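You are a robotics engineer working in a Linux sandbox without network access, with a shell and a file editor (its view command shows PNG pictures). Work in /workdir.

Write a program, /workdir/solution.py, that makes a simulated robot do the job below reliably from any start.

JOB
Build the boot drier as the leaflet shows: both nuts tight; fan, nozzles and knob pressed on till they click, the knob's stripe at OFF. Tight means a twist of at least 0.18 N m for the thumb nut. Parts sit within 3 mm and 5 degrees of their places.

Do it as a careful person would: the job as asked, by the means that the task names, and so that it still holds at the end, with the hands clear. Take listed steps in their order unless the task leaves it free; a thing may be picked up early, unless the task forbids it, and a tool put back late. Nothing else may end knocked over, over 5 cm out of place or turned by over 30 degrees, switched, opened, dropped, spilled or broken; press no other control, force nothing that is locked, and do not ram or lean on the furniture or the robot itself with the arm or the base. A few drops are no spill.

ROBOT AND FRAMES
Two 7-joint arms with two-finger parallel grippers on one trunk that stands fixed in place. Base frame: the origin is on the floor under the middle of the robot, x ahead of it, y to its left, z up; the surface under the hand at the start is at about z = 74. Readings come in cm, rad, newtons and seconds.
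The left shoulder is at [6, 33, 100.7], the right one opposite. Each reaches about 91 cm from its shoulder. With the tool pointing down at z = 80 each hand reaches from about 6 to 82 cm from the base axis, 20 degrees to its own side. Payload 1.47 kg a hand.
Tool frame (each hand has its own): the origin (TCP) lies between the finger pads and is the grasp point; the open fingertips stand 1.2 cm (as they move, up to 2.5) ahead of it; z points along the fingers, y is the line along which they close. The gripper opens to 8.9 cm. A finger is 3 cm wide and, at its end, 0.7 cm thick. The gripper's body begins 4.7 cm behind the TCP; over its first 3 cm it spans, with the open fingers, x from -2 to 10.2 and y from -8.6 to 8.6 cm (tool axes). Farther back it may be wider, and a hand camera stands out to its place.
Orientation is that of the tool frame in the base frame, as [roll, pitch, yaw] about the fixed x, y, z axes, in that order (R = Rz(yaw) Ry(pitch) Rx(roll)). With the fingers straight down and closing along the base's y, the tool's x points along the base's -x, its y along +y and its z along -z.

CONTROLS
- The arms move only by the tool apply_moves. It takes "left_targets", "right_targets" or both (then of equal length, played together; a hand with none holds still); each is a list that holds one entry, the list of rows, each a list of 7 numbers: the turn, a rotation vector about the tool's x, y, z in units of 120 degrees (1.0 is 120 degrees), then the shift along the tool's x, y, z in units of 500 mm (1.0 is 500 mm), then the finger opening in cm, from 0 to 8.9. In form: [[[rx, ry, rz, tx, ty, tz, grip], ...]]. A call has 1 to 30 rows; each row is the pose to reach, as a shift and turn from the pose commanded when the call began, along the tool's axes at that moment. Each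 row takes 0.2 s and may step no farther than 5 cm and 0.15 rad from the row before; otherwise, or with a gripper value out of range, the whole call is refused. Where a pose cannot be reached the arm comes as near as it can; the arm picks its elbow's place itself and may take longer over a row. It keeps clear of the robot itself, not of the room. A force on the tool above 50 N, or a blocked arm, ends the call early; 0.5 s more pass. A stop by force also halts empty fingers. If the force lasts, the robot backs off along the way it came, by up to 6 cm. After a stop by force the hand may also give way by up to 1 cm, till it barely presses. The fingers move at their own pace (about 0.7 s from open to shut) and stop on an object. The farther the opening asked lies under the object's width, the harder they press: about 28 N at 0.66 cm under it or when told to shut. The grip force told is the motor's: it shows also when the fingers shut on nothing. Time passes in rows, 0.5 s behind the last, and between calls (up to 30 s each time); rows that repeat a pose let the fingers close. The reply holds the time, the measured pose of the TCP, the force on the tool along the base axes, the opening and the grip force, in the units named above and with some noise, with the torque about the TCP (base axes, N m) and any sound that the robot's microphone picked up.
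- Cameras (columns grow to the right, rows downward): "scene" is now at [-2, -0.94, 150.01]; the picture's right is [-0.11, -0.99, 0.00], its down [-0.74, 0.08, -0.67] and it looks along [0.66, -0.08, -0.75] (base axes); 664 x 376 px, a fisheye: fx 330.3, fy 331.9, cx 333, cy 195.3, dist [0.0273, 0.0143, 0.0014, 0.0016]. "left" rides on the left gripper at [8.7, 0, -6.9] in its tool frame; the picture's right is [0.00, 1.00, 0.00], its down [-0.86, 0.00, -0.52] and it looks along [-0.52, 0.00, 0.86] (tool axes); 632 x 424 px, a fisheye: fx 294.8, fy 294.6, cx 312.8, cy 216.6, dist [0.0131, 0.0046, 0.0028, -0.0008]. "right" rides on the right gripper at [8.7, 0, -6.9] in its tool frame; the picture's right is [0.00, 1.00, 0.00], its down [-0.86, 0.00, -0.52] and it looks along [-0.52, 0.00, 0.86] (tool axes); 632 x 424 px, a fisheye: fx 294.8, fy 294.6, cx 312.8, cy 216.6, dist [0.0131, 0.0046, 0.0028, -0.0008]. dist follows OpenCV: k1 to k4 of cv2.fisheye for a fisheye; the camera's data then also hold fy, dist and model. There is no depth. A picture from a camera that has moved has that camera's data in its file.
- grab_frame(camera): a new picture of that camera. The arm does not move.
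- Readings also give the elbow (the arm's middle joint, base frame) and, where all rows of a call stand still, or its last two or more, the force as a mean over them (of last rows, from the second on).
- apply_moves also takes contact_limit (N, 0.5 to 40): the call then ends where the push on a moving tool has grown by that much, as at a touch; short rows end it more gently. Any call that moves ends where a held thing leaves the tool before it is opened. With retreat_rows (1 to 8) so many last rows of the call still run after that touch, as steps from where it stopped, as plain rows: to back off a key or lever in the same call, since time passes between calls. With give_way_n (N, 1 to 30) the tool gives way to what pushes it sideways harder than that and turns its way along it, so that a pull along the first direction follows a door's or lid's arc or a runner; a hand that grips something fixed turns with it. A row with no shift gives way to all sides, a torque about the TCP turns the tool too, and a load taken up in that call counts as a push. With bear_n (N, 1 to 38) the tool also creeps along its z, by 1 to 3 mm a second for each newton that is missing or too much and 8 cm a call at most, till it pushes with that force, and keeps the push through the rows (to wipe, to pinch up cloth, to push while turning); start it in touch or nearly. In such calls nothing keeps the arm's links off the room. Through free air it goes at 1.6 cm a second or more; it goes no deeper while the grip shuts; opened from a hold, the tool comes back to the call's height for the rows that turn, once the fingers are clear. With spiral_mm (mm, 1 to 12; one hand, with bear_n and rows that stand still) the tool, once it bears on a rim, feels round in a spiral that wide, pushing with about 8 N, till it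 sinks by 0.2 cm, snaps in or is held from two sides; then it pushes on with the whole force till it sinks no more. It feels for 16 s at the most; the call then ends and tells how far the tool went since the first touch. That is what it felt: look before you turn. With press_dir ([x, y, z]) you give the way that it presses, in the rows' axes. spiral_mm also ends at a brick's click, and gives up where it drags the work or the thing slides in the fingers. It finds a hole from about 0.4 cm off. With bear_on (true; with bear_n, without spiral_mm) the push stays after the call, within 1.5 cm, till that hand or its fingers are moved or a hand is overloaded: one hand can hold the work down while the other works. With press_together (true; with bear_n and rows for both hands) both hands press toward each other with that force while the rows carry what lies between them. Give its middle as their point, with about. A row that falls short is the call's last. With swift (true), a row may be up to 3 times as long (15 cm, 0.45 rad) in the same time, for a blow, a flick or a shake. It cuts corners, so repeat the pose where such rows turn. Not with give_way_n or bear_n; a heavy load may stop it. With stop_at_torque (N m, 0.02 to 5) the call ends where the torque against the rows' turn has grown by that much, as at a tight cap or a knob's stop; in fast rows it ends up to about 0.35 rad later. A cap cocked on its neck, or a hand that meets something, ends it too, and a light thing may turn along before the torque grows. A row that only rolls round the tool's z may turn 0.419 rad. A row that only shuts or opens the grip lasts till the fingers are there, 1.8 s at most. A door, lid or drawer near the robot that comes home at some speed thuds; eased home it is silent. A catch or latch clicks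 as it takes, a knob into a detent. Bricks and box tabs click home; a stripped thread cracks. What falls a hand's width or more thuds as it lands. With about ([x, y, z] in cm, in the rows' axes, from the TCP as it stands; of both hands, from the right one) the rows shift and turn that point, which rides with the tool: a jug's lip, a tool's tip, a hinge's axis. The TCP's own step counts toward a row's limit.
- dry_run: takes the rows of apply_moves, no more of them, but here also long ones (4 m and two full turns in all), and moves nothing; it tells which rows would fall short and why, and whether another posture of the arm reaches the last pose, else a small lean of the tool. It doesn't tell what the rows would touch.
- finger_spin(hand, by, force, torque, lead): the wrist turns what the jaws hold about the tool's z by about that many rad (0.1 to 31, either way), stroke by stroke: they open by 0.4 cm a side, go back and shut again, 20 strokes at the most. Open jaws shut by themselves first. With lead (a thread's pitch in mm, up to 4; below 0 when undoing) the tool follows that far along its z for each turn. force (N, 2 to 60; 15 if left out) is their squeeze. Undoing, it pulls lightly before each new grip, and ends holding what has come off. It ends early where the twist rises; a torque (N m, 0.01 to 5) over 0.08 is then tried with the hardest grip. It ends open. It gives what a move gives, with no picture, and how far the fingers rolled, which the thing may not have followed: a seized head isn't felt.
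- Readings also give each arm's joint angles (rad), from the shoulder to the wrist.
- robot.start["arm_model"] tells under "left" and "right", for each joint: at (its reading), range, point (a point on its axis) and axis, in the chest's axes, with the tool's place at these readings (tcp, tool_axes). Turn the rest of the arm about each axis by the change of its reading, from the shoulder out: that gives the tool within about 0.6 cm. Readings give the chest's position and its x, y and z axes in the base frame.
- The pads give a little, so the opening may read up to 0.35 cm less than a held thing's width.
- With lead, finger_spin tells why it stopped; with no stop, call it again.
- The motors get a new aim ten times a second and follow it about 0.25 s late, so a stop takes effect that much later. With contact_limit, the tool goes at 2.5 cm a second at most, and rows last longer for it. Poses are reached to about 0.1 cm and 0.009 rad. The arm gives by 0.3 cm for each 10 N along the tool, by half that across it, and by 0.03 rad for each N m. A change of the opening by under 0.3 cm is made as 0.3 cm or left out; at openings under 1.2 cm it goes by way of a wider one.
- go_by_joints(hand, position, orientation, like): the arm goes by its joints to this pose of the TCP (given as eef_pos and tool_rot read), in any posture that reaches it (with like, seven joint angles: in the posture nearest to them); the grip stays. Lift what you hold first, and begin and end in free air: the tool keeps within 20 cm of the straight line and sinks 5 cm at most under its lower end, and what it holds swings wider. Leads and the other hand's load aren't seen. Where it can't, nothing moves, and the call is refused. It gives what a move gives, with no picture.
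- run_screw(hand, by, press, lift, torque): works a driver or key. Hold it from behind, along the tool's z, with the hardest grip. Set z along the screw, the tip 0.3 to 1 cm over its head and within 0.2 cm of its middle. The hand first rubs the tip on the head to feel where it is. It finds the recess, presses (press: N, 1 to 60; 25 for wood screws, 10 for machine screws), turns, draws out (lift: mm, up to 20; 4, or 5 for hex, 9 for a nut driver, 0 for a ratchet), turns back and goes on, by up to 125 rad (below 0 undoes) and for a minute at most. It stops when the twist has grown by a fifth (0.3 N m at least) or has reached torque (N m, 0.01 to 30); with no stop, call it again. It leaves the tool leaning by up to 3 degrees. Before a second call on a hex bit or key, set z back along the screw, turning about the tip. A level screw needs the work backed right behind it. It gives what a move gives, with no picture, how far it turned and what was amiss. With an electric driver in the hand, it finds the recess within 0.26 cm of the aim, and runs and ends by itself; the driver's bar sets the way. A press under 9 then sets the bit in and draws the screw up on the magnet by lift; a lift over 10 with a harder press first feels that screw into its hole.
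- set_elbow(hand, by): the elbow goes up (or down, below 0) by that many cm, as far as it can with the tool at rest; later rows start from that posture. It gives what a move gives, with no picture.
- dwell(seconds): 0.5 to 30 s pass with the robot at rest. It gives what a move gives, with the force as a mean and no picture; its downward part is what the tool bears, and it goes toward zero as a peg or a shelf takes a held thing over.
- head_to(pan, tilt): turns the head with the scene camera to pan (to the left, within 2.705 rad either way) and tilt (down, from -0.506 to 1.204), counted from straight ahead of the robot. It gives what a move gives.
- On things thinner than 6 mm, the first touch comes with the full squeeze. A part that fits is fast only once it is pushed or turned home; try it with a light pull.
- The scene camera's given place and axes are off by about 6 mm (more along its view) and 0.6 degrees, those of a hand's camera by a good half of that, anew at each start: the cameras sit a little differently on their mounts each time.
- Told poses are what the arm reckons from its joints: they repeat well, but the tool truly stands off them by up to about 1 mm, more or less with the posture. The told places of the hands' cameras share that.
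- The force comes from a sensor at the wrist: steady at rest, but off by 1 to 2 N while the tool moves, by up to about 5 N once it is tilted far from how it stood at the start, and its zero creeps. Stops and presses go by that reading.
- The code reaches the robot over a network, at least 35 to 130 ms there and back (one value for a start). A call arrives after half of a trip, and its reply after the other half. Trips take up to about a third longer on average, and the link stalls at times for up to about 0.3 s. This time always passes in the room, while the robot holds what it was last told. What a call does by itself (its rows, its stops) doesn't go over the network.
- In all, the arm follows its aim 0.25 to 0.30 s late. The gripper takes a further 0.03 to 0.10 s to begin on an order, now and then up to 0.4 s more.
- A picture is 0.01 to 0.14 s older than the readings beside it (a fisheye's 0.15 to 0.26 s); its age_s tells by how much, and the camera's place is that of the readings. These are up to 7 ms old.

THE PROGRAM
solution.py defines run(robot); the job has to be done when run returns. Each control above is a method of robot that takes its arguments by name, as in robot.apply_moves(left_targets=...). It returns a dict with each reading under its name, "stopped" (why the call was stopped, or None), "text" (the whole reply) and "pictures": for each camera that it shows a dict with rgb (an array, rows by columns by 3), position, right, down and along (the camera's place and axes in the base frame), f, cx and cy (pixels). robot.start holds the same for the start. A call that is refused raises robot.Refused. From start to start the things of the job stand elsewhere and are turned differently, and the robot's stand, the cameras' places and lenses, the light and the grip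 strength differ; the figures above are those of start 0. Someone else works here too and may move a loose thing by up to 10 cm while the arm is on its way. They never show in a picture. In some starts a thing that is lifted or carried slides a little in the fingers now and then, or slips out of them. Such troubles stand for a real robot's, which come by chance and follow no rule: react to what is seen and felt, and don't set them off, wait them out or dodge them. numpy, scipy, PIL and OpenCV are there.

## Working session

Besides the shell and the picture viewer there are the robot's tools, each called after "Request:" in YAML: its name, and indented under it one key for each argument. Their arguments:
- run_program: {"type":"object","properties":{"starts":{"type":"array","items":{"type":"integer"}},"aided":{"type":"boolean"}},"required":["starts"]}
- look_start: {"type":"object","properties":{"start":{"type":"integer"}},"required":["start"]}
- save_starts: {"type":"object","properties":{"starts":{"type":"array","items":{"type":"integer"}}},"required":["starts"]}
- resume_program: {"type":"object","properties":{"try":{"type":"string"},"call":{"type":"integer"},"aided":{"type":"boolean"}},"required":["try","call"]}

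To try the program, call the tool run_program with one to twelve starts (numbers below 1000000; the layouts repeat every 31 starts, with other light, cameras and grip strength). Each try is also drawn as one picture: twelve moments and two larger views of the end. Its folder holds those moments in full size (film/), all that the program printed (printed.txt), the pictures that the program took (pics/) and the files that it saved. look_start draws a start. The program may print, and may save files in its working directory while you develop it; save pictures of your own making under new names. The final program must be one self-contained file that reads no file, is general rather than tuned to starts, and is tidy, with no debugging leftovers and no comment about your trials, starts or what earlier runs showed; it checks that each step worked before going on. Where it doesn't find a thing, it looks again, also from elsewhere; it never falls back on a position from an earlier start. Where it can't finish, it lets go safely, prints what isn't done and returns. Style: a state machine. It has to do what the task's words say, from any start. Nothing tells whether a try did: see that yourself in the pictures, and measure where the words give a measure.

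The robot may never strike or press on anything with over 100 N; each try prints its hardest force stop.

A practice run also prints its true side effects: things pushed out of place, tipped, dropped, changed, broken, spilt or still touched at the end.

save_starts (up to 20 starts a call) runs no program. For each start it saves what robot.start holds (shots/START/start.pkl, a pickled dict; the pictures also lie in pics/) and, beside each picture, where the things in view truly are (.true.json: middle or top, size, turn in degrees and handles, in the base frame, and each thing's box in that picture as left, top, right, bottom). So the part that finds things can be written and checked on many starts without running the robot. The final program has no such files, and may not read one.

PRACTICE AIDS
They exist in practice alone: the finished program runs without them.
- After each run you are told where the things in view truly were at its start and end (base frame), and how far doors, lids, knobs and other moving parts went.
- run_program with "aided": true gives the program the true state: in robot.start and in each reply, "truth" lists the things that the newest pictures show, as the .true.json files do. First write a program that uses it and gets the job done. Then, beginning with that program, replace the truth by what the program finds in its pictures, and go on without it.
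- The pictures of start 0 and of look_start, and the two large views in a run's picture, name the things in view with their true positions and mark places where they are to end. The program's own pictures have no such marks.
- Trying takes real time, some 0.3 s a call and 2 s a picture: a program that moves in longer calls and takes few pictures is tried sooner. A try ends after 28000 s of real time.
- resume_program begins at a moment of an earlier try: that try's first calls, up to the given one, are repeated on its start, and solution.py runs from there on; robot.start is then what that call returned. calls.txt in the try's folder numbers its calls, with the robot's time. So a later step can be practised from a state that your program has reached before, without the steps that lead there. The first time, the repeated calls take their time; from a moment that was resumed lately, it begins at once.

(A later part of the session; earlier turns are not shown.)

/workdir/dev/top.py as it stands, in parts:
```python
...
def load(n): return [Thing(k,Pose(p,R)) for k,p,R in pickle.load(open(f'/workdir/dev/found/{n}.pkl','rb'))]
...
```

Request:
run_program:
  starts: [62,63,64,65,66,67,68,69,70,71,72,73]

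```text
start 62: the program ran to its end; ended at 1361 s after 528 calls; force stops 0; side effects: none; picture: runs/021_start62/film.png
truly, at the start (base frame, cm): boot drier base middle [52.2, -2.1, 77.8], turned 90.0 degrees; charcoal filter middle [49.2, 35.0, 77.1], turned -172.0 degrees; charcoal filter middle [37.9, 29.8, 74.9], turned -180.0 degrees; drier cover middle [65.0, 26.0, 77.1], turned -90.0 degrees; short air tube middle [60.0, -15.2, 78.6], turned -172.0 degrees; long air tube middle [69.0, -23.5, 82.5], turned -90.0 degrees; short air tube middle [48.2, -48.5, 79.1], turned -84.0 degrees; long air tube middle [69.0, -30.5, 82.5], turned -90.0 degrees; fan wheel middle [46.6, 16.6, 76.6], turned -173.0 degrees; thumb nut middle [65.1, -44.4, 75.2], turned 178.0 degrees; thumb nut middle [52.5, -43.9, 74.9], turned -4.0 degrees; air nozzle middle [53.0, -23.0, 77.3], turned -90.0 degrees; air nozzle middle [46.0, -23.0, 77.3], turned -90.0 degrees; air nozzle middle [57.0, -37.0, 76.7], turned 80.0 degrees; air nozzle middle [51.4, -30.9, 76.7], turned 25.0 degrees; timer knob middle [49.5, -39.0, 75.9], turned -125.0 degrees
truly, at the end (base frame, cm): boot drier base middle [51.9, -2.3, 77.8], turned 90.0 degrees; drier cover middle [49.5, -2.3, 81.0], turned -90.0 degrees; short air tube middle [53.7, 2.7, 85.2], turned -120.0 degrees; long air tube middle [45.3, 2.7, 87.7], turned 25.0 degrees; short air tube middle [53.7, -7.3, 85.2], turned 173.0 degrees; long air tube middle [45.3, -7.3, 87.7], turned -36.0 degrees; thumb nut middle [49.4, 7.5, 80.8], turned 120.0 degrees; thumb nut middle [49.4, -12.1, 80.8], turned -57.0 degrees; air nozzle middle [53.7, -7.3, 91.5], turned -94.0 degrees; air nozzle middle [53.7,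 2.7, 91.5], turned -118.0 degrees; air nozzle middle [45.3, 2.7, 96.5], turned -153.0 degrees; air nozzle middle [45.3, -7.3, 96.5], turned -87.0 degrees; timer knob middle [59.6, 4.7, 79.0], turned 90.0 degrees; tube board middle [57.5, -31.0, 75.3], turned -90.0 degrees
The boot drier is built.

start 63: the program ran to its end; ended at 1476 s after 592 calls; force stops 0; side effects: none; picture: runs/021_start63/film.png
truly, at the start (base frame, cm): boot drier base middle [56.8, -2.8, 77.8], turned 97.0 degrees; charcoal filter middle [52.1, 30.0, 77.1], turned 5.0 degrees; charcoal filter middle [41.6, 33.6, 77.1], turned 17.0 degrees; drier cover middle [64.9, 27.2, 77.1], turned -85.0 degrees; short air tube middle [62.0, -23.5, 80.0], turned -90.0 degrees; long air tube middle [69.0, -23.5, 82.5], turned -90.0 degrees; short air tube middle [68.5, -48.5, 79.1], turned 67.0 degrees; long air tube middle [69.0, -30.5, 82.5], turned -90.0 degrees; fan wheel middle [49.8, 17.4, 76.6], turned -85.0 degrees; thumb nut middle [48.7, -31.0, 75.6], turned 163.0 degrees; thumb nut middle [69.3, -42.7, 75.6], turned -90.0 degrees; air nozzle middle [56.7, -20.3, 76.7], turned -101.0 degrees; air nozzle middle [42.5, -22.6, 76.7], turned -170.0 degrees; air nozzle middle [54.3, -27.1, 76.7], turned 8.0 degrees; air nozzle middle [50.1, -37.8, 76.7], turned -169.0 degrees; timer knob middle [56.4, -45.6, 75.0], turned 79.0 degrees
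truly, at the end (base frame, cm): boot drier base middle [56.7, -2.9, 77.8], turned 97.0 degrees; drier cover middle [54.2, -3.3, 81.0], turned -83.0 degrees; short air tube middle [57.7, 2.1, 85.2], turned 3.0 degrees; long air tube middle [49.4, 1.1, 87.7], turned -7.0 degrees; short air tube middle [59.0, -7.7, 85.2], turned -114.0 degrees; long air tube middle [50.6, -8.8, 87.7], turned -45.0 degrees; thumb nut middle [55.4, -12.9, 80.8], turned 157.0 degrees; thumb nut middle [53.0, 6.5, 80.8], turned -1.0 degrees; air nozzle middle [57.7, 2.1, 91.5], turned -61.0 degrees; air nozzle middle [59.0, -7.8, 91.5], turned -23.0 degrees; air nozzle middle [49.4, 1.1, 96.5], turned -170.0 degrees; air nozzle middle [50.6, -8.8, 96.5], turned -57.0 degrees; timer knob middle [63.5, 5.0, 79.0], turned 97.0 degrees; tube board middle [57.5, -31.0, 75.3], turned -90.0 degrees; cover board middle [57.5, 26.5, 74.9], turned -85.0 degrees
Snag in carry: the left arm stopped: stopped in row 4 (left hand): the held thing left the tool; the commanded pose is now the measured one
Snag in carry: the right arm stopped: stopped (right hand): the held thing left the tool; the commanded pose is now the measured one
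The boot drier is built.

start 64: the program ran to its end; ended at 1654 s after 624 calls; force stops 0; side effects: none; picture: runs/021_start64/film.png
truly, at the start (base frame, cm): boot drier base middle [50.2, 11.6, 77.8], turned -174.0 degrees; charcoal filter middle [47.6, 46.6, 77.1], turned -4.0 degrees; charcoal filter middle [39.0, 54.9, 77.1], turned -23.0 degrees; drier cover middle [59.8, 41.7, 77.1], turned -94.0 degrees; short air tube middle [38.0, -26.7, 80.0], turned -56.0 degrees; long air tube middle [64.0, -8.5, 82.5], turned -90.0 degrees; short air tube middle [52.9, -32.6, 79.1], turned -62.0 degrees; long air tube middle [64.0, -15.5, 82.5], turned -90.0 degrees; fan wheel middle [44.9, 32.7, 76.6], turned -159.0 degrees; thumb nut middle [50.1, -26.2, 75.6], turned -66.0 degrees; thumb nut middle [40.8, -32.7, 74.7], turned -158.0 degrees; air nozzle middle [50.5, -8.3, 76.7], turned 31.0 degrees; air nozzle middle [41.3, -3.8, 76.7], turned 9.0 degrees; air nozzle middle [50.2, -16.9, 76.7], turned -3.0 degrees; air nozzle middle [41.0, -15.0, 77.3], turned -90.0 degrees; timer knob middle [43.3, -22.9, 75.9], turned -5.0 degrees
truly, at the end (base frame, cm): boot drier base middle [50.2, 11.5, 77.8], turned -173.0 degrees; drier cover middle [50.6, 9.0, 81.0], turned -173.0 degrees; short air tube middle [45.1, 12.5, 85.2], turned 11.0 degrees; long air tube middle [46.1, 4.2, 87.7], turned -37.0 degrees; short air tube middle [55.0, 13.7, 85.2], turned 171.0 degrees; long air tube middle [56.0, 5.4, 87.7], turned -86.0 degrees; thumb nut middle [40.8, 7.8, 80.8], turned -138.0 degrees; thumb nut middle [60.2, 10.2, 80.8], turned -7.0 degrees; air nozzle middle [45.1, 12.6, 91.5], turned 97.0 degrees; air nozzle middle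 [55.0, 13.7, 91.5], turned 43.0 degrees; air nozzle middle [46.1, 4.2, 96.5], turned -98.0 degrees; air nozzle middle [56.0, 5.4, 96.5], turned -61.0 degrees; timer knob middle [42.3, 18.3, 79.0], turned -174.0 degrees; cover board middle [52.3, 42.2, 74.9], turned -94.0 degrees
Snag in pick: the fingers missed the nut
Snag in pick: the right arm stopped: stopped in row 3 (right hand): the force on the tool changed by as much as was asked; the commanded pose now lies on the row's line, as far along as the tool got
Snag in carry: the left arm finds no free way
The boot drier is built.

start 65: the program ran to its end; ended at 1369 s after 522 calls; force stops 0; side effects: none; picture: runs/021_start65/film.png
truly, at the start (base frame, cm): boot drier base middle [52.0, -3.0, 77.8], turned -90.0 degrees; charcoal filter middle [47.9, 31.9, 77.1], turned -1.0 degrees; charcoal filter middle [33.7, 38.1, 74.7], turned -8.0 degrees; drier cover middle [59.7, 26.2, 77.1], turned 93.0 degrees; short air tube middle [57.0, -23.5, 80.0], turned -90.0 degrees; long air tube middle [64.0, -23.5, 82.5], turned -90.0 degrees; short air tube middle [52.2, -24.8, 80.0], turned 147.0 degrees; long air tube middle [64.0, -30.5, 82.5], turned -90.0 degrees; fan wheel middle [45.4, 16.3, 76.6], turned 178.0 degrees; thumb nut middle [42.4, -47.4, 74.7], turned -30.0 degrees; thumb nut middle [63.2, -42.8, 75.6], turned 93.0 degrees; air nozzle middle [49.5, -17.1, 75.7], turned 104.0 degrees; air nozzle middle [38.3, -24.2, 76.7], turned 148.0 degrees; air nozzle middle [48.0, -30.0, 77.3], turned -90.0 degrees; air nozzle middle [46.3, -37.1, 76.7], turned -10.0 degrees; timer knob middle [47.4, -47.6, 75.0], turned -78.0 degrees
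truly, at the end (base frame, cm): boot drier base middle [51.4, -2.9, 77.8], turned -91.0 degrees; drier cover middle [53.8, -2.9, 81.0], turned 90.0 degrees; short air tube middle [49.6, -7.8, 85.2], turned -113.0 degrees; long air tube middle [58.1, 2.2, 87.7], turned -124.0 degrees; short air tube middle [49.7, 2.2, 85.2], turned 151.0 degrees; long air tube middle [58.0, -7.9, 87.7], turned -104.0 degrees; thumb nut middle [54.0, 6.8, 80.8], turned 14.0 degrees; thumb nut middle [53.7, -12.8, 80.8], turned 133.0 degrees; air nozzle middle [58.1, 2.2, 96.5], turned 135.0 degrees; air nozzle middle [49.6, -7.8, 91.5], turned -102.0 degrees; air nozzle middle [58.0, -7.9, 96.5], turned -102.0 degrees; air nozzle middle [49.7, 2.2, 91.5], turned -153.0 degrees; timer knob middle [43.6, -9.8, 79.0], turned -92.0 degrees; tube board middle [52.5, -31.0, 75.3], turned -90.0 degrees; cover board middle [52.9, 27.9, 74.9], turned -91.0 degrees
The boot drier is built.

start 66: the program ran to its end; ended at 1259 s after 504 calls; force stops 0; side effects: none; picture: runs/021_start66/film.png
truly, at the start (base frame, cm): boot drier base middle [46.7, 6.7, 77.8], turned -86.0 degrees; charcoal filter middle [49.5, 46.8, 77.1], turned 0.0 degrees; charcoal filter middle [40.3, 49.6, 77.1], turned 169.0 degrees; drier cover middle [60.0, 36.0, 77.1], turned -90.0 degrees; short air tube middle [57.0, -13.5, 80.0], turned -90.0 degrees; long air tube middle [64.0, -13.5, 82.5], turned -90.0 degrees; short air tube middle [55.7, -26.2, 80.0], turned 85.0 degrees; long air tube middle [64.0, -20.5, 82.5], turned -90.0 degrees; fan wheel middle [37.2, 25.6, 76.6], turned 146.0 degrees; thumb nut middle [45.7, -25.4, 75.6], turned 66.0 degrees; thumb nut middle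 [40.7, -26.7, 75.6], turned -17.0 degrees; air nozzle middle [49.4, -10.0, 76.7], turned -14.0 degrees; air nozzle middle [41.0, -13.0, 77.3], turned -90.0 degrees; air nozzle middle [49.7, -20.6, 76.7], turned -177.0 degrees; air nozzle middle [38.9, -18.9, 76.7], turned -166.0 degrees; timer knob middle [51.3, -32.7, 75.9], turned 99.0 degrees
truly, at the end (base frame, cm): boot drier base middle [46.7, 6.6, 77.8], turned -87.0 degrees; drier cover middle [49.2, 6.7, 81.0], turned 93.0 degrees; short air tube middle [45.4, 1.5, 85.2], turned -126.0 degrees; long air tube middle [53.2, 11.9, 87.7], turned -37.0 degrees; short air tube middle [44.8, 11.4, 85.2], turned 52.0 degrees; long air tube middle [53.8, 1.9, 87.7], turned -78.0 degrees; thumb nut middle [49.8, -3.0, 80.8], turned 36.0 degrees; thumb nut middle [48.6, 16.6, 80.8], turned -18.0 degrees; air nozzle middle [53.8, 1.9, 96.5], turned -113.0 degrees; air nozzle middle [53.2, 11.9, 96.5], turned -13.0 degrees; air nozzle middle [45.4, 1.5, 91.5], turned -14.0 degrees; air nozzle middle [44.8, 11.5, 91.5], turned 108.0 degrees; timer knob middle [39.5, -0.8, 79.0], turned -85.0 degrees; cover board middle [52.5, 36.0, 74.9], turned -90.0 degrees
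The boot drier is built.

start 67: the program ran to its end; ended at 1374 s after 517 calls; force stops 0; side effects: none; picture: runs/021_start67/film.png
truly, at the start (base frame, cm): boot drier base middle [53.9, 1.3, 77.8], turned -92.0 degrees; charcoal filter middle [52.5, 35.0, 77.1], turned 0.0 degrees; charcoal filter middle [46.0, 35.0, 77.1], turned 0.0 degrees; drier cover middle [65.0, 31.0, 77.1], turned -90.0 degrees; short air tube middle [62.0, -18.5, 80.0], turned -90.0 degrees; long air tube middle [69.0, -18.5, 82.5], turned -90.0 degrees; short air tube middle [69.2, -43.3, 79.1], turned -64.0 degrees; long air tube middle [69.0, -25.5, 82.5], turned -90.0 degrees; fan wheel middle [49.4, 20.5, 76.6], turned 133.0 degrees; thumb nut middle [59.6, -43.8, 74.7], turned 177.0 degrees; thumb nut middle [54.3, -31.1, 75.6], turned 53.0 degrees; air nozzle middle [56.5, -18.5, 76.7], turned 83.0 degrees; air nozzle middle [49.3, -17.7, 76.7], turned 25.0 degrees; air nozzle middle [53.0, -25.0, 77.3], turned -90.0 degrees; air nozzle middle [46.0, -25.0, 77.3], turned -90.0 degrees; timer knob middle [48.9, -31.4, 75.9], turned 148.0 degrees
truly, at the end (base frame, cm): boot drier base middle [53.3, 0.9, 77.8], turned -94.0 degrees; drier cover middle [55.9, 0.7, 81.0], turned -94.0 degrees; short air tube middle [52.0, 5.9, 85.2], turned -93.0 degrees; long air tube middle [60.4, 5.3, 87.7], turned -115.0 degrees; short air tube middle [51.3, -4.0, 85.2], turned -12.0 degrees; long air tube middle [59.7, -4.6, 87.7], turned -102.0 degrees; thumb nut middle [55.1, -9.0, 80.8], turned -148.0 degrees; thumb nut middle [56.5, 10.5, 80.8], turned 90.0 degrees; air nozzle middle [52.0, 5.9, 91.5], turned 48.0 degrees; air nozzle middle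 [60.4, 5.4, 96.5], turned -139.0 degrees; air nozzle middle [51.3, -4.0, 91.5], turned -79.0 degrees; air nozzle middle [59.7, -4.6, 96.5], turned -108.0 degrees; timer knob middle [45.2, -5.5, 79.0], turned -95.0 degrees; cover board middle [57.5, 31.0, 74.9], turned -90.0 degrees
Snag in carry: the left arm stopped: stopped in row 6 (left hand): the held thing left the tool; the commanded pose is now the measured one
The boot drier is built.

start 68: the program ran to its end; ended at 1329 s after 543 calls; force stops 0; side effects: none; picture: runs/021_start68/film.png
truly, at the start (base frame, cm): boot drier base middle [58.4, 3.2, 77.8], turned -89.0 degrees; charcoal filter middle [56.9, 34.1, 77.1], turned 1.0 degrees; charcoal filter middle [50.4, 34.0, 77.1], turned 1.0 degrees; drier cover middle [69.4, 30.3, 77.1], turned -89.0 degrees; short air tube middle [67.0, -18.5, 80.0], turned -90.0 degrees; long air tube middle [74.0, -18.5, 82.5], turned -90.0 degrees; short air tube middle [65.2, -42.5, 79.1], turned 97.0 degrees; long air tube middle [74.0, -25.5, 82.5], turned -90.0 degrees; fan wheel middle [50.0, 21.0, 76.6], turned 173.0 degrees; thumb nut middle [63.5, -35.5, 75.6], turned -145.0 degrees; thumb nut middle [49.3, -36.2, 75.6], turned -18.0 degrees; air nozzle middle [58.0, -18.0, 77.3], turned -90.0 degrees; air nozzle middle [51.9, -12.4, 76.1], turned 63.0 degrees; air nozzle middle [59.8, -28.3, 76.7], turned 4.0 degrees; air nozzle middle [51.0, -25.0, 77.3], turned -90.0 degrees; timer knob middle [60.0, -43.3, 75.0], turned -120.0 degrees
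truly, at the end (base frame, cm): boot drier base middle [58.4, 3.2, 77.8], turned -89.0 degrees; drier cover middle [61.0, 3.2, 81.0], turned -89.0 degrees; short air tube middle [56.8, -1.8, 85.2], turned -45.0 degrees; long air tube middle [65.1, 8.3, 87.7], turned -64.0 degrees; short air tube middle [56.7, 8.2, 85.2], turned 122.0 degrees; long air tube middle [65.2, -1.7, 87.7], turned -114.0 degrees; thumb nut middle [60.7, 13.0, 80.8], turned -90.0 degrees; thumb nut middle [61.0, -6.5, 80.8], turned -7.0 degrees; air nozzle middle [56.8, -1.8, 91.5], turned -82.0 degrees; air nozzle middle [65.2, -1.7, 96.5], turned -74.0 degrees; air nozzle middle [65.1, 8.3, 96.5], turned -152.0 degrees; air nozzle middle [56.7, 8.2, 91.5], turned -74.0 degrees; timer knob middle [50.8, -3.9, 79.0], turned -90.0 degrees
Snag in carry: the left arm stopped: stopped in row 5 (left hand): the held thing left the tool; the commanded pose is now the measured one
The boot drier is built.

start 69: the program ran to its end; ended at 1390 s after 549 calls; force stops 0; side effects: none; picture: runs/021_start69/film.png
truly, at the start (base frame, cm): boot drier base middle [46.9, 2.8, 77.8], turned -20.0 degrees; charcoal filter middle [47.5, 35.0, 77.1], turned 0.0 degrees; charcoal filter middle [41.0, 35.0, 77.1], turned 0.0 degrees; drier cover middle [60.0, 31.0, 77.1], turned -90.0 degrees; short air tube middle [57.0, -18.5, 80.0], turned -90.0 degrees; long air tube middle [64.0, -18.5, 82.5], turned -90.0 degrees; short air tube middle [48.1, -42.2, 79.1], turned -44.0 degrees; long air tube middle [64.0, -25.5, 82.5], turned -90.0 degrees; fan wheel middle [44.0, 22.7, 76.6], turned -90.0 degrees; thumb nut middle [45.2, -34.7, 75.6], turned -13.0 degrees;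 thumb nut middle [55.3, -40.6, 74.7], turned -9.0 degrees; air nozzle middle [48.7, -10.9, 76.4], turned 73.0 degrees; air nozzle middle [38.1, -15.4, 76.7], turned -8.0 degrees; air nozzle middle [48.0, -25.0, 77.3], turned -90.0 degrees; air nozzle middle [41.6, -26.0, 76.7], turned 2.0 degrees; timer knob middle [50.1, -30.8, 75.9], turned 54.0 degrees
truly, at the end (base frame, cm): boot drier base middle [46.9, 2.8, 77.8], turned -21.0 degrees; drier cover middle [47.8, 5.0, 81.0], turned -21.0 degrees; short air tube middle [51.0, -0.7, 85.2], turned -60.0 degrees; long air tube middle [44.6, 10.7, 87.7], turned 44.0 degrees; short air tube middle [41.7, 2.9, 85.2], turned -19.0 degrees; long air tube middle [53.9, 7.2, 87.7], turned -71.0 degrees; thumb nut middle [56.9, 1.7, 80.8], turned -89.0 degrees; thumb nut middle [38.6, 8.6, 80.8], turned 33.0 degrees; air nozzle middle [44.6, 10.7, 96.5], turned 150.0 degrees; air nozzle middle [53.9, 7.2, 96.5], turned 59.0 degrees; air nozzle middle [51.0, -0.7, 91.5], turned -58.0 degrees; air nozzle middle [41.6, 2.8, 91.5], turned -107.0 degrees; timer knob middle [50.7, -6.9, 79.0], turned -20.0 degrees; cover board middle [52.5, 31.0, 74.9], turned -90.0 degrees; tube board middle [52.5, -26.0, 75.3], turned -90.0 degrees
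Snag in pick: the fingers missed the nut
The boot drier is built.

start 70: the program ran to its end; ended at 1368 s after 521 calls; force stops 0; side effects: none; picture: runs/021_start70/film.png
truly, at the start (base frame, cm): boot drier base middle [52.0, 2.0, 77.8], turned -90.0 degrees; charcoal filter middle [47.5, 35.0, 77.1], turned 0.0 degrees; charcoal filter middle [32.3, 40.3, 74.7], turned 23.0 degrees; drier cover middle [60.0, 31.0, 77.1], turned -90.0 degrees; short air tube middle [57.0, -18.5, 80.0], turned -90.0 degrees; long air tube middle [64.0, -18.5, 82.5], turned -90.0 degrees; short air tube middle [56.3, -41.2, 79.1], turned -107.0 degrees; long air tube middle [64.0, -25.5, 82.5], turned -90.0 degrees; fan wheel middle [38.4, 23.3, 76.6], turned 175.0 degrees; thumb nut middle [49.9, -40.5, 74.7], turned 123.0 degrees; thumb nut middle [62.9, -39.5, 74.7], turned -15.0 degrees; air nozzle middle [52.7, -12.4, 76.1], turned 59.0 degrees; air nozzle middle [40.5, -15.2, 76.7], turned -114.0 degrees; air nozzle middle [50.8, -27.5, 76.7], turned -27.0 degrees; air nozzle middle [41.0, -25.0, 77.3], turned -90.0 degrees; timer knob middle [43.1, -38.9, 75.6], turned -122.0 degrees
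truly, at the end (base frame, cm): boot drier base middle [51.7, 1.7, 77.8], turned -90.0 degrees; drier cover middle [54.3, 1.6, 81.0], turned -90.0 degrees; short air tube middle [50.1, 6.7, 85.2], turned -97.0 degrees; long air tube middle [58.5, 6.6, 87.7], turned -24.0 degrees; short air tube middle [50.1, -3.3, 85.2], turned -121.0 degrees; long air tube middle [58.5, -3.4, 87.7], turned -94.0 degrees; thumb nut middle [54.3, 11.5, 80.8], turned -100.0 degrees; thumb nut middle [54.2, -8.1, 80.8], turned 140.0 degrees; air nozzle middle [50.1, -3.3, 91.5], turned -45.0 degrees; air nozzle middle [58.5, 6.6, 96.5], turned 85.0 degrees; air nozzle middle [50.1, 6.7, 91.5], turned -177.0 degrees; air nozzle middle [58.5, -3.4, 96.5], turned -71.0 degrees; timer knob middle [44.0, -5.2, 79.0], turned -91.0 degrees; cover board middle [52.5, 31.0, 74.9], turned -90.0 degrees; tube board middle [52.5, -26.0, 75.3], turned -90.0 degrees
The boot drier is built.

start 71: the program ran to its end; ended at 1270 s after 497 calls; force stops 0; side effects: none; picture: runs/021_start71/film.png
truly, at the start (base frame, cm): boot drier base middle [53.1, 1.6, 77.8], turned -91.0 degrees; charcoal filter middle [47.5, 35.0, 77.1], turned 0.0 degrees; charcoal filter middle [37.0, 29.8, 77.1], turned 0.0 degrees; drier cover middle [60.0, 31.0, 77.1], turned -90.0 degrees; short air tube middle [57.0, -18.5, 80.0], turned -90.0 degrees; long air tube middle [64.0, -18.5, 82.5], turned -90.0 degrees; short air tube middle [63.0, -36.1, 80.0], turned -159.0 degrees; long air tube middle [64.0, -25.5, 82.5], turned -90.0 degrees; fan wheel middle [44.0, 22.7, 76.6], turned -90.0 degrees; thumb nut middle [57.0, -43.6, 74.7], turned -32.0 degrees; thumb nut middle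 [46.7, -31.2, 75.6], turned -15.0 degrees; air nozzle middle [48.0, -18.0, 77.3], turned -90.0 degrees; air nozzle middle [38.1, -14.2, 76.7], turned -20.0 degrees; air nozzle middle [51.8, -27.2, 76.7], turned -1.0 degrees; air nozzle middle [41.0, -25.0, 77.3], turned -90.0 degrees; timer knob middle [50.3, -36.3, 75.9], turned 24.0 degrees
truly, at the end (base frame, cm): boot drier base middle [53.0, 1.5, 77.8], turned -91.0 degrees; drier cover middle [55.6, 1.5, 81.0], turned -91.0 degrees; short air tube middle [51.4, 6.5, 85.2], turned -152.0 degrees; long air tube middle [59.8, 6.4, 87.7], turned -98.0 degrees; short air tube middle [51.3, -3.5, 85.2], turned -153.0 degrees; long air tube middle [59.6, -3.6, 87.7], turned -112.0 degrees; thumb nut middle [55.4, -8.3, 80.8], turned -36.0 degrees; thumb nut middle [55.6, 11.3, 80.8], turned 10.0 degrees; air nozzle middle [51.4, 6.5, 91.5], turned -16.0 degrees; air nozzle middle [59.8, 6.4, 96.5], turned 59.0 degrees; air nozzle middle [59.6, -3.6, 96.5], turned 158.0 degrees; air nozzle middle [51.3, -3.5, 91.5], turned -75.0 degrees; timer knob middle [45.2, -5.4, 79.0], turned -91.0 degrees; cover board middle [52.5, 31.0, 74.9], turned -90.0 degrees; tube board middle [52.5, -26.0, 75.3], turned -90.0 degrees
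The boot drier is built.

start 72: the program ran to its end; ended at 1406 s after 540 calls; force stops 0; side effects: none; picture: runs/021_start72/film.png
truly, at the start (base frame, cm): boot drier base middle [47.9, -0.5, 77.8], turned -92.0 degrees; charcoal filter middle [42.5, 30.0, 77.1], turned 0.0 degrees; charcoal filter middle [34.1, 34.3, 77.1], turned 165.0 degrees; drier cover middle [54.6, 30.5, 77.1], turned 98.0 degrees; short air tube middle [52.0, -23.5, 80.0], turned -90.0 degrees; long air tube middle [59.0, -23.5, 82.5], turned -90.0 degrees; short air tube middle [48.4, -49.0, 79.1], turned -12.0 degrees; long air tube middle [59.0, -30.5, 82.5], turned -90.0 degrees; fan wheel middle [39.0, 17.7, 76.6], turned -90.0 degrees; thumb nut middle [46.1, -42.8, 75.6], turned 44.0 degrees; thumb nut middle [31.5, -47.8, 74.7], turned -46.0 degrees; air nozzle middle [46.5, -23.4, 76.7], turned 69.0 degrees; air nozzle middle [41.9, -14.2, 75.8], turned 112.0 degrees; air nozzle middle [43.0, -30.0, 77.3], turned -90.0 degrees; air nozzle middle [34.7, -28.4, 76.7], turned -95.0 degrees; timer knob middle [40.7, -37.5, 75.9], turned -104.0 degrees
truly, at the end (base frame, cm): boot drier base middle [47.7, -1.0, 77.8], turned -91.0 degrees; drier cover middle [50.2, -1.1, 81.0], turned 89.0 degrees; short air tube middle [46.1, 4.1, 85.2], turned -144.0 degrees; long air tube middle [54.6, 3.8, 87.7], turned -27.0 degrees; short air tube middle [46.0, -6.0, 85.2], turned 153.0 degrees; long air tube middle [54.3, -6.1, 87.7], turned -88.0 degrees; thumb nut middle [50.0, -10.9, 80.8], turned -47.0 degrees; thumb nut middle [50.4, 8.7, 80.8], turned -71.0 degrees; air nozzle middle [54.6, 3.8, 96.5], turned 58.0 degrees; air nozzle middle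 [46.1, 4.1, 91.5], turned -18.0 degrees; air nozzle middle [54.3, -6.1, 96.5], turned -93.0 degrees; air nozzle middle [46.0, -6.0, 91.5], turned -79.0 degrees; timer knob middle [39.8, -7.9, 79.0], turned -93.0 degrees; tube board middle [47.5, -31.0, 75.3], turned -90.0 degrees; cover board middle [47.5, 26.0, 74.9], turned -90.0 degrees
The boot drier is built.

start 73: the program ran to its end; ended at 1565 s after 633 calls; force stops 0; side effects: none; picture: runs/021_start73/film.png
truly, at the start (base frame, cm): boot drier base middle [52.0, 2.0, 77.8], turned -90.0 degrees; charcoal filter middle [47.5, 35.0, 77.1], turned 0.0 degrees; charcoal filter middle [38.1, 38.3, 77.1], turned -34.0 degrees; drier cover middle [60.0, 31.0, 77.1], turned -90.0 degrees; short air tube middle [57.0, -18.5, 80.0], turned -90.0 degrees; long air tube middle [64.0, -18.5, 82.5], turned -90.0 degrees; short air tube middle [62.6, -34.1, 80.0], turned 35.0 degrees; long air tube middle [64.0, -25.5, 82.5], turned -90.0 degrees; fan wheel middle [39.1, 21.2, 76.6], turned 25.0 degrees; thumb nut middle [58.4, -42.7, 74.7], turned 4.0 degrees; thumb nut middle [53.6, -42.2, 74.7], turned -89.0 degrees; air nozzle middle [50.2, -12.0, 75.8], turned 101.0 degrees; air nozzle middle [42.0, -15.5, 76.7], turned 41.0 degrees; air nozzle middle [48.0, -25.0, 77.3], turned -90.0 degrees; air nozzle middle [41.8, -22.9, 76.7], turned -52.0 degrees; timer knob middle [54.7, -33.1, 75.9], turned -95.0 degrees
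truly, at the end (base frame, cm): boot drier base middle [51.9, 1.8, 77.8], turned -91.0 degrees; drier cover middle [54.4, 1.7, 81.0], turned -91.0 degrees; short air tube middle [50.3, 6.8, 85.2], turned -101.0 degrees; long air tube middle [58.6, 6.7, 87.7], turned -33.0 degrees; short air tube middle [50.1, -3.2, 85.2], turned 38.0 degrees; long air tube middle [58.6, -3.3, 87.7], turned -94.0 degrees; thumb nut middle [54.2, -8.0, 80.8], turned -15.0 degrees; thumb nut middle [54.5, 11.6, 80.8], turned -67.0 degrees; air nozzle middle [50.1, -3.2, 91.5], turned 132.0 degrees; air nozzle middle [50.3, 6.8, 91.5], turned 75.0 degrees; air nozzle middle [58.6, 6.7, 96.5], turned -102.0 degrees; air nozzle middle [58.5, -3.3, 96.5], turned -64.0 degrees; timer knob middle [44.1, -5.1, 79.0], turned -91.0 degrees; cover board middle [52.5, 31.0, 74.9], turned -90.0 degrees; tube board middle [52.5, -26.0, 75.3], turned -90.0 degrees
Snag in carry: the left arm stopped: stopped in row 2 (left hand): the force on the tool changed by as much as was asked; the commanded pose now lies on the row's line, as far along as the tool got
Snag in carry: the left arm stopped: stopped in row 2 (left hand): the force on the tool changed by as much as was asked; the commanded pose now lies on the row's line, as far along as the tool got
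Snag in carry: the left arm stopped: stopped in row 2 (left hand): the force on the tool changed by as much as was asked; the commanded pose now lies on the row's line, as far along as the tool got
Snag in carry: the left arm stopped: stopped in row 2 (left hand): the force on the tool changed by as much as was asked; the commanded pose now lies on the row's line, as far along as the tool got
Snag in carry: the left arm stopped: stopped in row 2 (left hand): the force on the tool changed by as much as was asked; the commanded pose now lies on the row's line, as far along as the tool got
Snag in carry: the left arm stopped: stopped in row 2 (left hand): the force on the tool changed by as much as was asked; the commanded pose now lies on the row's line, as far along as the tool got
Snag in carry: the left arm stopped: stopped in row 2 (left hand): the force on the tool changed by as much as was asked; the commanded pose now lies on the row's line, as far along as the tool got
Snag in carry: the left arm stopped: stopped in row 2 (left hand): the force on the tool changed by as much as was asked; the commanded pose now lies on the row's line, as far along as the tool got
Snag in carry: the left arm stopped: stopped in row 2 (left hand): the force on the tool changed by as much as was asked; the commanded pose now lies on the row's line, as far along as the tool got
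Snag in carry: the left arm stopped: stopped in row 2 (left hand): the force on the tool changed by as much as was asked; the commanded pose now lies on the row's line, as far along as the tool got
The boot drier is built.
```

```bash
cd /workdir; cp solution.py /tmp/solution_021.py; cp -r src /tmp/src_021; ls runs/021_start73 | head; head -c 1500 runs/021_start73/calls.txt; echo; grep -n -i "stopped\|force on" runs/021_start73/calls.txt | cut -c1-220 | head -60
```

```text
calls.txt
film
film.png
pics
printed.txt
solution.py
1 3.5 s go_by_joints
2 7.7 s go_by_joints
3 7.8 s grab_frame
4 10.3 s go_by_joints
5 10.4 s grab_frame
6 12.5 s go_by_joints
7 12.6 s grab_frame
8 15.2 s go_by_joints
9 15.3 s grab_frame
10 17.9 s go_by_joints
11 18.0 s grab_frame
12 19.9 s go_by_joints
13 20.1 s grab_frame
14 22.9 s go_by_joints
15 25.0 s go_by_joints
16 25.1 s grab_frame
17 26.8 s go_by_joints
18 26.9 s grab_frame
19 28.9 s go_by_joints
20 29.0 s grab_frame
21 31.7 s go_by_joints
22 31.8 s grab_frame
23 33.6 s go_by_joints
24 33.7 s grab_frame
25 35.6 s go_by_joints
26 35.7 s grab_frame
27 69.3 s go_by_joints
28 69.4 s grab_frame
29 71.1 s apply_moves
30 74.0 s go_by_joints
31 74.1 s grab_frame
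32 81.5 s apply_moves
33 82.9 s apply_moves
34 85.2 s go_by_joints
35 86.9 s apply_moves
36 87.0 s grab_frame
37 90.1 s apply_moves
38 91.7 s apply_moves
39 93.7 s apply_moves
40 96.4 s apply_moves
41 98.7 s go_by_joints
42 98.8 s grab_frame
43 101.6 s apply_moves
44 103.8 s apply_moves
45 104.8 s apply_moves
46 106.4 s apply_moves
47 107.7 s apply_moves
48 110.0 s apply_moves
49 111.8 s go_by_joints
50 113.3 s go_by_joints
51 113.4 s grab_frame
52 118.3 s go_by_joints
53 118.4 s grab_frame
54 121.4 s apply_moves
55 122.7 s apply_moves
56 126.0 s go_by_joints
57 126.0 s grab_frame
58 129.2 s apply_moves
59 130.2 s apply_moves
60 132.3 s apply_moves
61 134.1 s apply_moves
62 136.6 s go_by_joints
63 142.1 s apply_moves
64 142.2 s grab_frame
65 144.9 s apply_moves
66 145.0 s grab_frame
67 147.2 s apply_moves
68 148.6 s 
```

View /workdir/runs/021_start73/film.png

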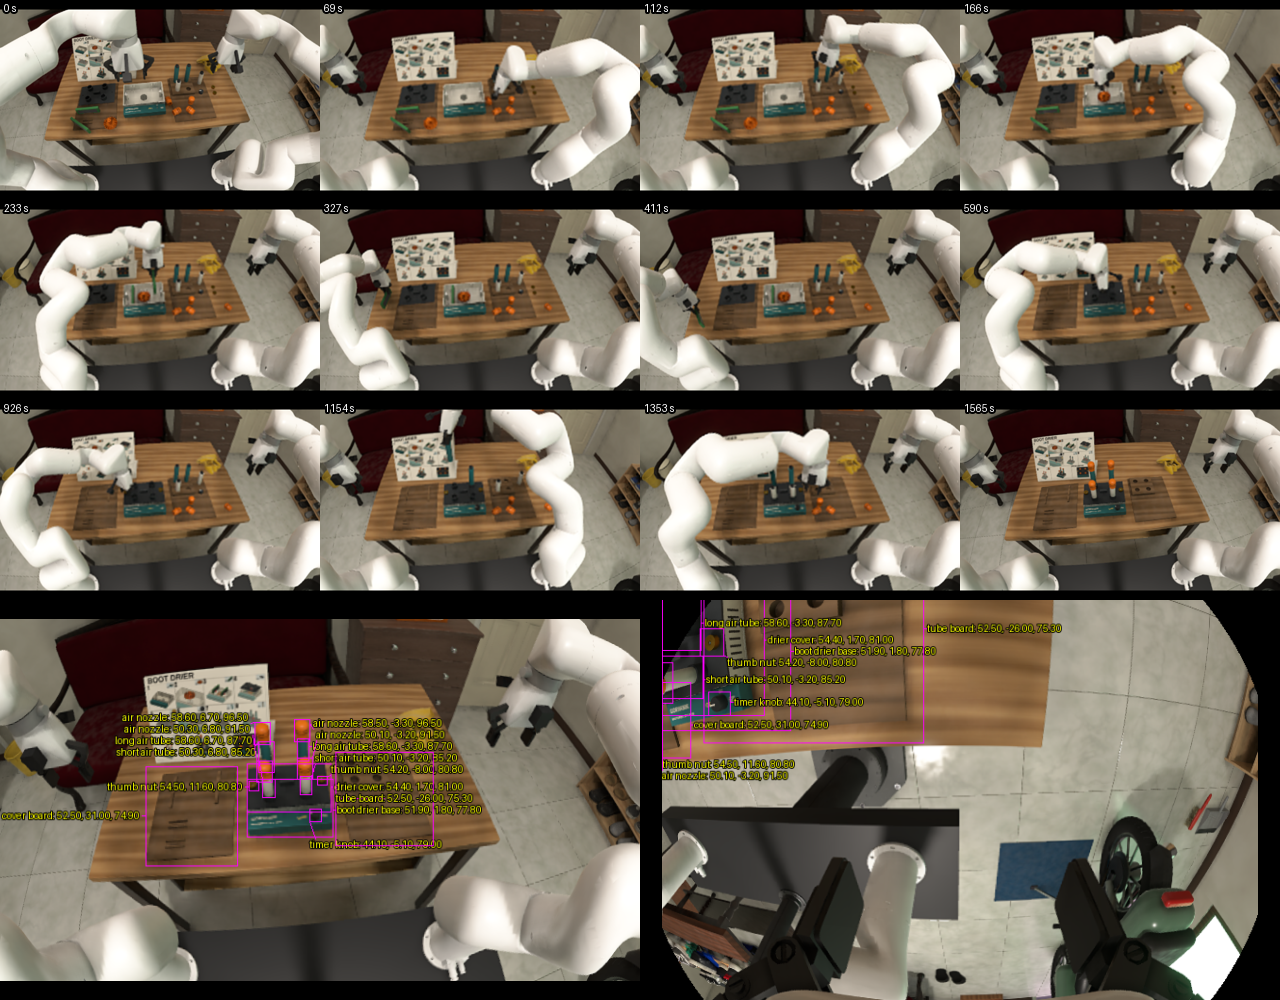

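```bash
cd /workdir; awk '$2>190 && $2<520' runs/021_start73/calls.txt | sed 's/ s / /; s/apply_moves/M/; s/go_by_joints/J/; s/grab_frame/PIC/' | tr '\n' ';'; echo; ls runs/021_start73/pics | grep png | head -70 | tr '\n' ' '; cat runs/021_start73/printed.txt | cut -c1-100 | head -20
```

```text
90 190.9 M;91 191.9 M;92 193.9 M;93 195.8 M;94 198.0 J;95 200.8 M;96 200.9 PIC;97 203.4 M;98 203.6 PIC;99 206.3 M;100 209.0 M;101 215.5 M;102 216.5 M;103 218.1 M;104 218.2 PIC;105 220.1 M;106 222.2 J;107 222.3 PIC;108 225.5 M;109 226.5 M;110 228.5 M;111 230.2 M;112 233.4 J;113 236.7 M;114 236.8 PIC;115 239.8 M;116 239.9 PIC;117 242.1 M;118 244.8 M;119 246.8 M;120 247.8 J;121 247.9 PIC;122 250.8 M;123 250.9 PIC;124 253.0 M;125 254.8 M;126 256.6 M;127 257.6 J;128 257.7 PIC;129 260.8 M;130 260.8 PIC;131 262.9 M;132 265.6 M;133 267.7 M;134 269.9 M;135 270.9 J;136 271.0 PIC;137 273.7 M;138 273.8 PIC;139 276.0 M;140 277.8 M;141 279.6 M;142 280.6 J;143 280.7 PIC;144 283.7 M;145 283.8 PIC;146 286.3 M;147 288.9 M;148 291.1 M;149 293.3 M;150 294.2 J;151 294.3 PIC;152 297.1 M;153 298.7 M;154 306.3 M;155 309.3 J;156 313.3 M;157 313.4 PIC;158 316.1 M;159 317.7 M;160 323.5 M;161 325.0 J;162 326.8 M;163 326.9 PIC;164 329.4 M;165 331.1 M;166 335.7 M;167 336.9 J;168 337.0 PIC;169 339.7 M;170 341.4 M;171 347.3 M;172 348.7 J;173 348.8 PIC;174 351.4 M;175 353.1 M;176 358.0 J;177 359.9 M;178 360.0 PIC;179 362.7 M;180 364.3 M;181 370.3 M;182 371.9 J;183 375.7 M;184 375.8 PIC;185 378.3 M;186 380.0 M;187 386.2 M;188 388.3 J;189 390.1 M;190 390.2 PIC;191 392.6 M;192 394.3 M;193 400.6 M;194 402.1 J;195 402.2 PIC;196 405.0 M;197 406.6 M;198 411.2 M;199 412.8 J;200 412.9 PIC;201 415.6 M;202 417.2 M;203 422.9 M;204 425.5 J;205 427.9 M;206 428.0 PIC;207 430.8 M;208 431.8 M;209 433.1 M;210 434.2 M;211 435.8 M;212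 437.0 M;213 439.7 J;214 439.8 PIC;215 441.6 J;216 441.7 PIC;217 443.9 J;218 443.9 PIC;219 446.7 J;220 446.8 PIC;221 449.7 J;222 449.8 PIC;223 452.3 J;224 452.4 PIC;225 453.8 M;226 455.3 J;227 457.4 J;228 457.5 PIC;229 460.0 J;230 460.1 PIC;231 462.3 J;232 462.4 PIC;233 465.2 J;234 465.3 PIC;235 468.1 J;236 468.2 PIC;237 470.7 J;238 470.8 PIC;239 503.0 J;240 506.1 J;241 506.2 PIC;242 510.0 J;243 510.1 PIC;244 512.7 M;245 513.9 J;246 514.0 PIC;247 517.1 M;248 518.2 M;
000_left.png 000_right.png 000_scene.png 004_left.png 006_left.png 008_left.png 011_left.png 013_left.png 015_left.png 019_right.png 021_right.png 024_right.png 026_right.png 028_right.png 031_right.png 034_right.png 037_right.png 044_right.png 051_right.png 063_right.png 066_right.png 071_right.png 080_right.png 082_right.png 092_right.png 097_left.png 099_left.png 102_left.png 104_left.png 108_left.png 117_left.png 119_left.png 126_left.png 130_left.png 138_left.png 140_left.png 146_left.png 148_left.png 153_left.png 156_left.png 162_left.png 164_left.png 170_left.png 172_left.png 179_left.png 186_left.png 193_left.png 198_left.png 204_left.png 209_left.png 216_left.png 223_left.png 228_left.png 234_left.png 240_left.png 249_left.png 251_left.png 253_left.png 255_left.png 257_left.png 259_left.png 264_right.png 266_right.png 268_right.png 270_right.png 272_right.png 274_right.png 278_left.png 280_left.png 283_left.png Snag in carry: the left arm stopped: stopped in row 2 (left hand): the force on the tool changed by 
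Snag in carry: the left arm stopped: stopped in row 2 (left hand): the force on the tool changed by 
Snag in carry: the left arm stopped: stopped in row 2 (left hand): the force on the tool changed by 
Snag in carry: the left arm stopped: stopped in row 2 (left hand): the force on the tool changed by 
Snag in carry: the left arm stopped: stopped in row 2 (left hand): the force on the tool changed by 
Snag in carry: the left arm stopped: stopped in row 2 (left hand): the force on the tool changed by 
Snag in carry: the left arm stopped: stopped in row 2 (left hand): the force on the tool changed by 
Snag in carry: the left arm stopped: stopped in row 2 (left hand): the force on the tool changed by 
Snag in carry: the left arm stopped: stopped in row 2 (left hand): the force on the tool changed by 
Snag in carry: the left arm stopped: stopped in row 2 (left hand): the force on the tool changed by 
The boot drier is built.
```

```bash
cd /workdir; cat > /tmp/sheet.py <<'EOF'
import sys,cv2,numpy as np,json
r=sys.argv[1]; ims=[]
for n in sys.argv[2:]:
    im=cv2.imread(f'{r}/pics/{n}.png'); im=(255*(im/255.)**.8).astype(np.uint8)
    j=json.load(open(f'{r}/pics/{n}.json'))
    cv2.putText(im,n+' '+str(np.round(j.get('position',[0]),0)),(5,18),0,.55,(0,255,255),2); ims.append(im)
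while len(ims)%3: ims.append(0*ims[0])
cv2.imwrite('/tmp/sheet.png',np.vstack([np.hstack(ims[k:k+3]) for k in range(0,len(ims),3)]))
EOF
python3 /tmp/sheet.py runs/021_start73 130_left 138_left 140_left 146_left 156_left 170_left 179_left 186_left 193_left 204_left 240_left 249_left
```

```text
(no output)
```

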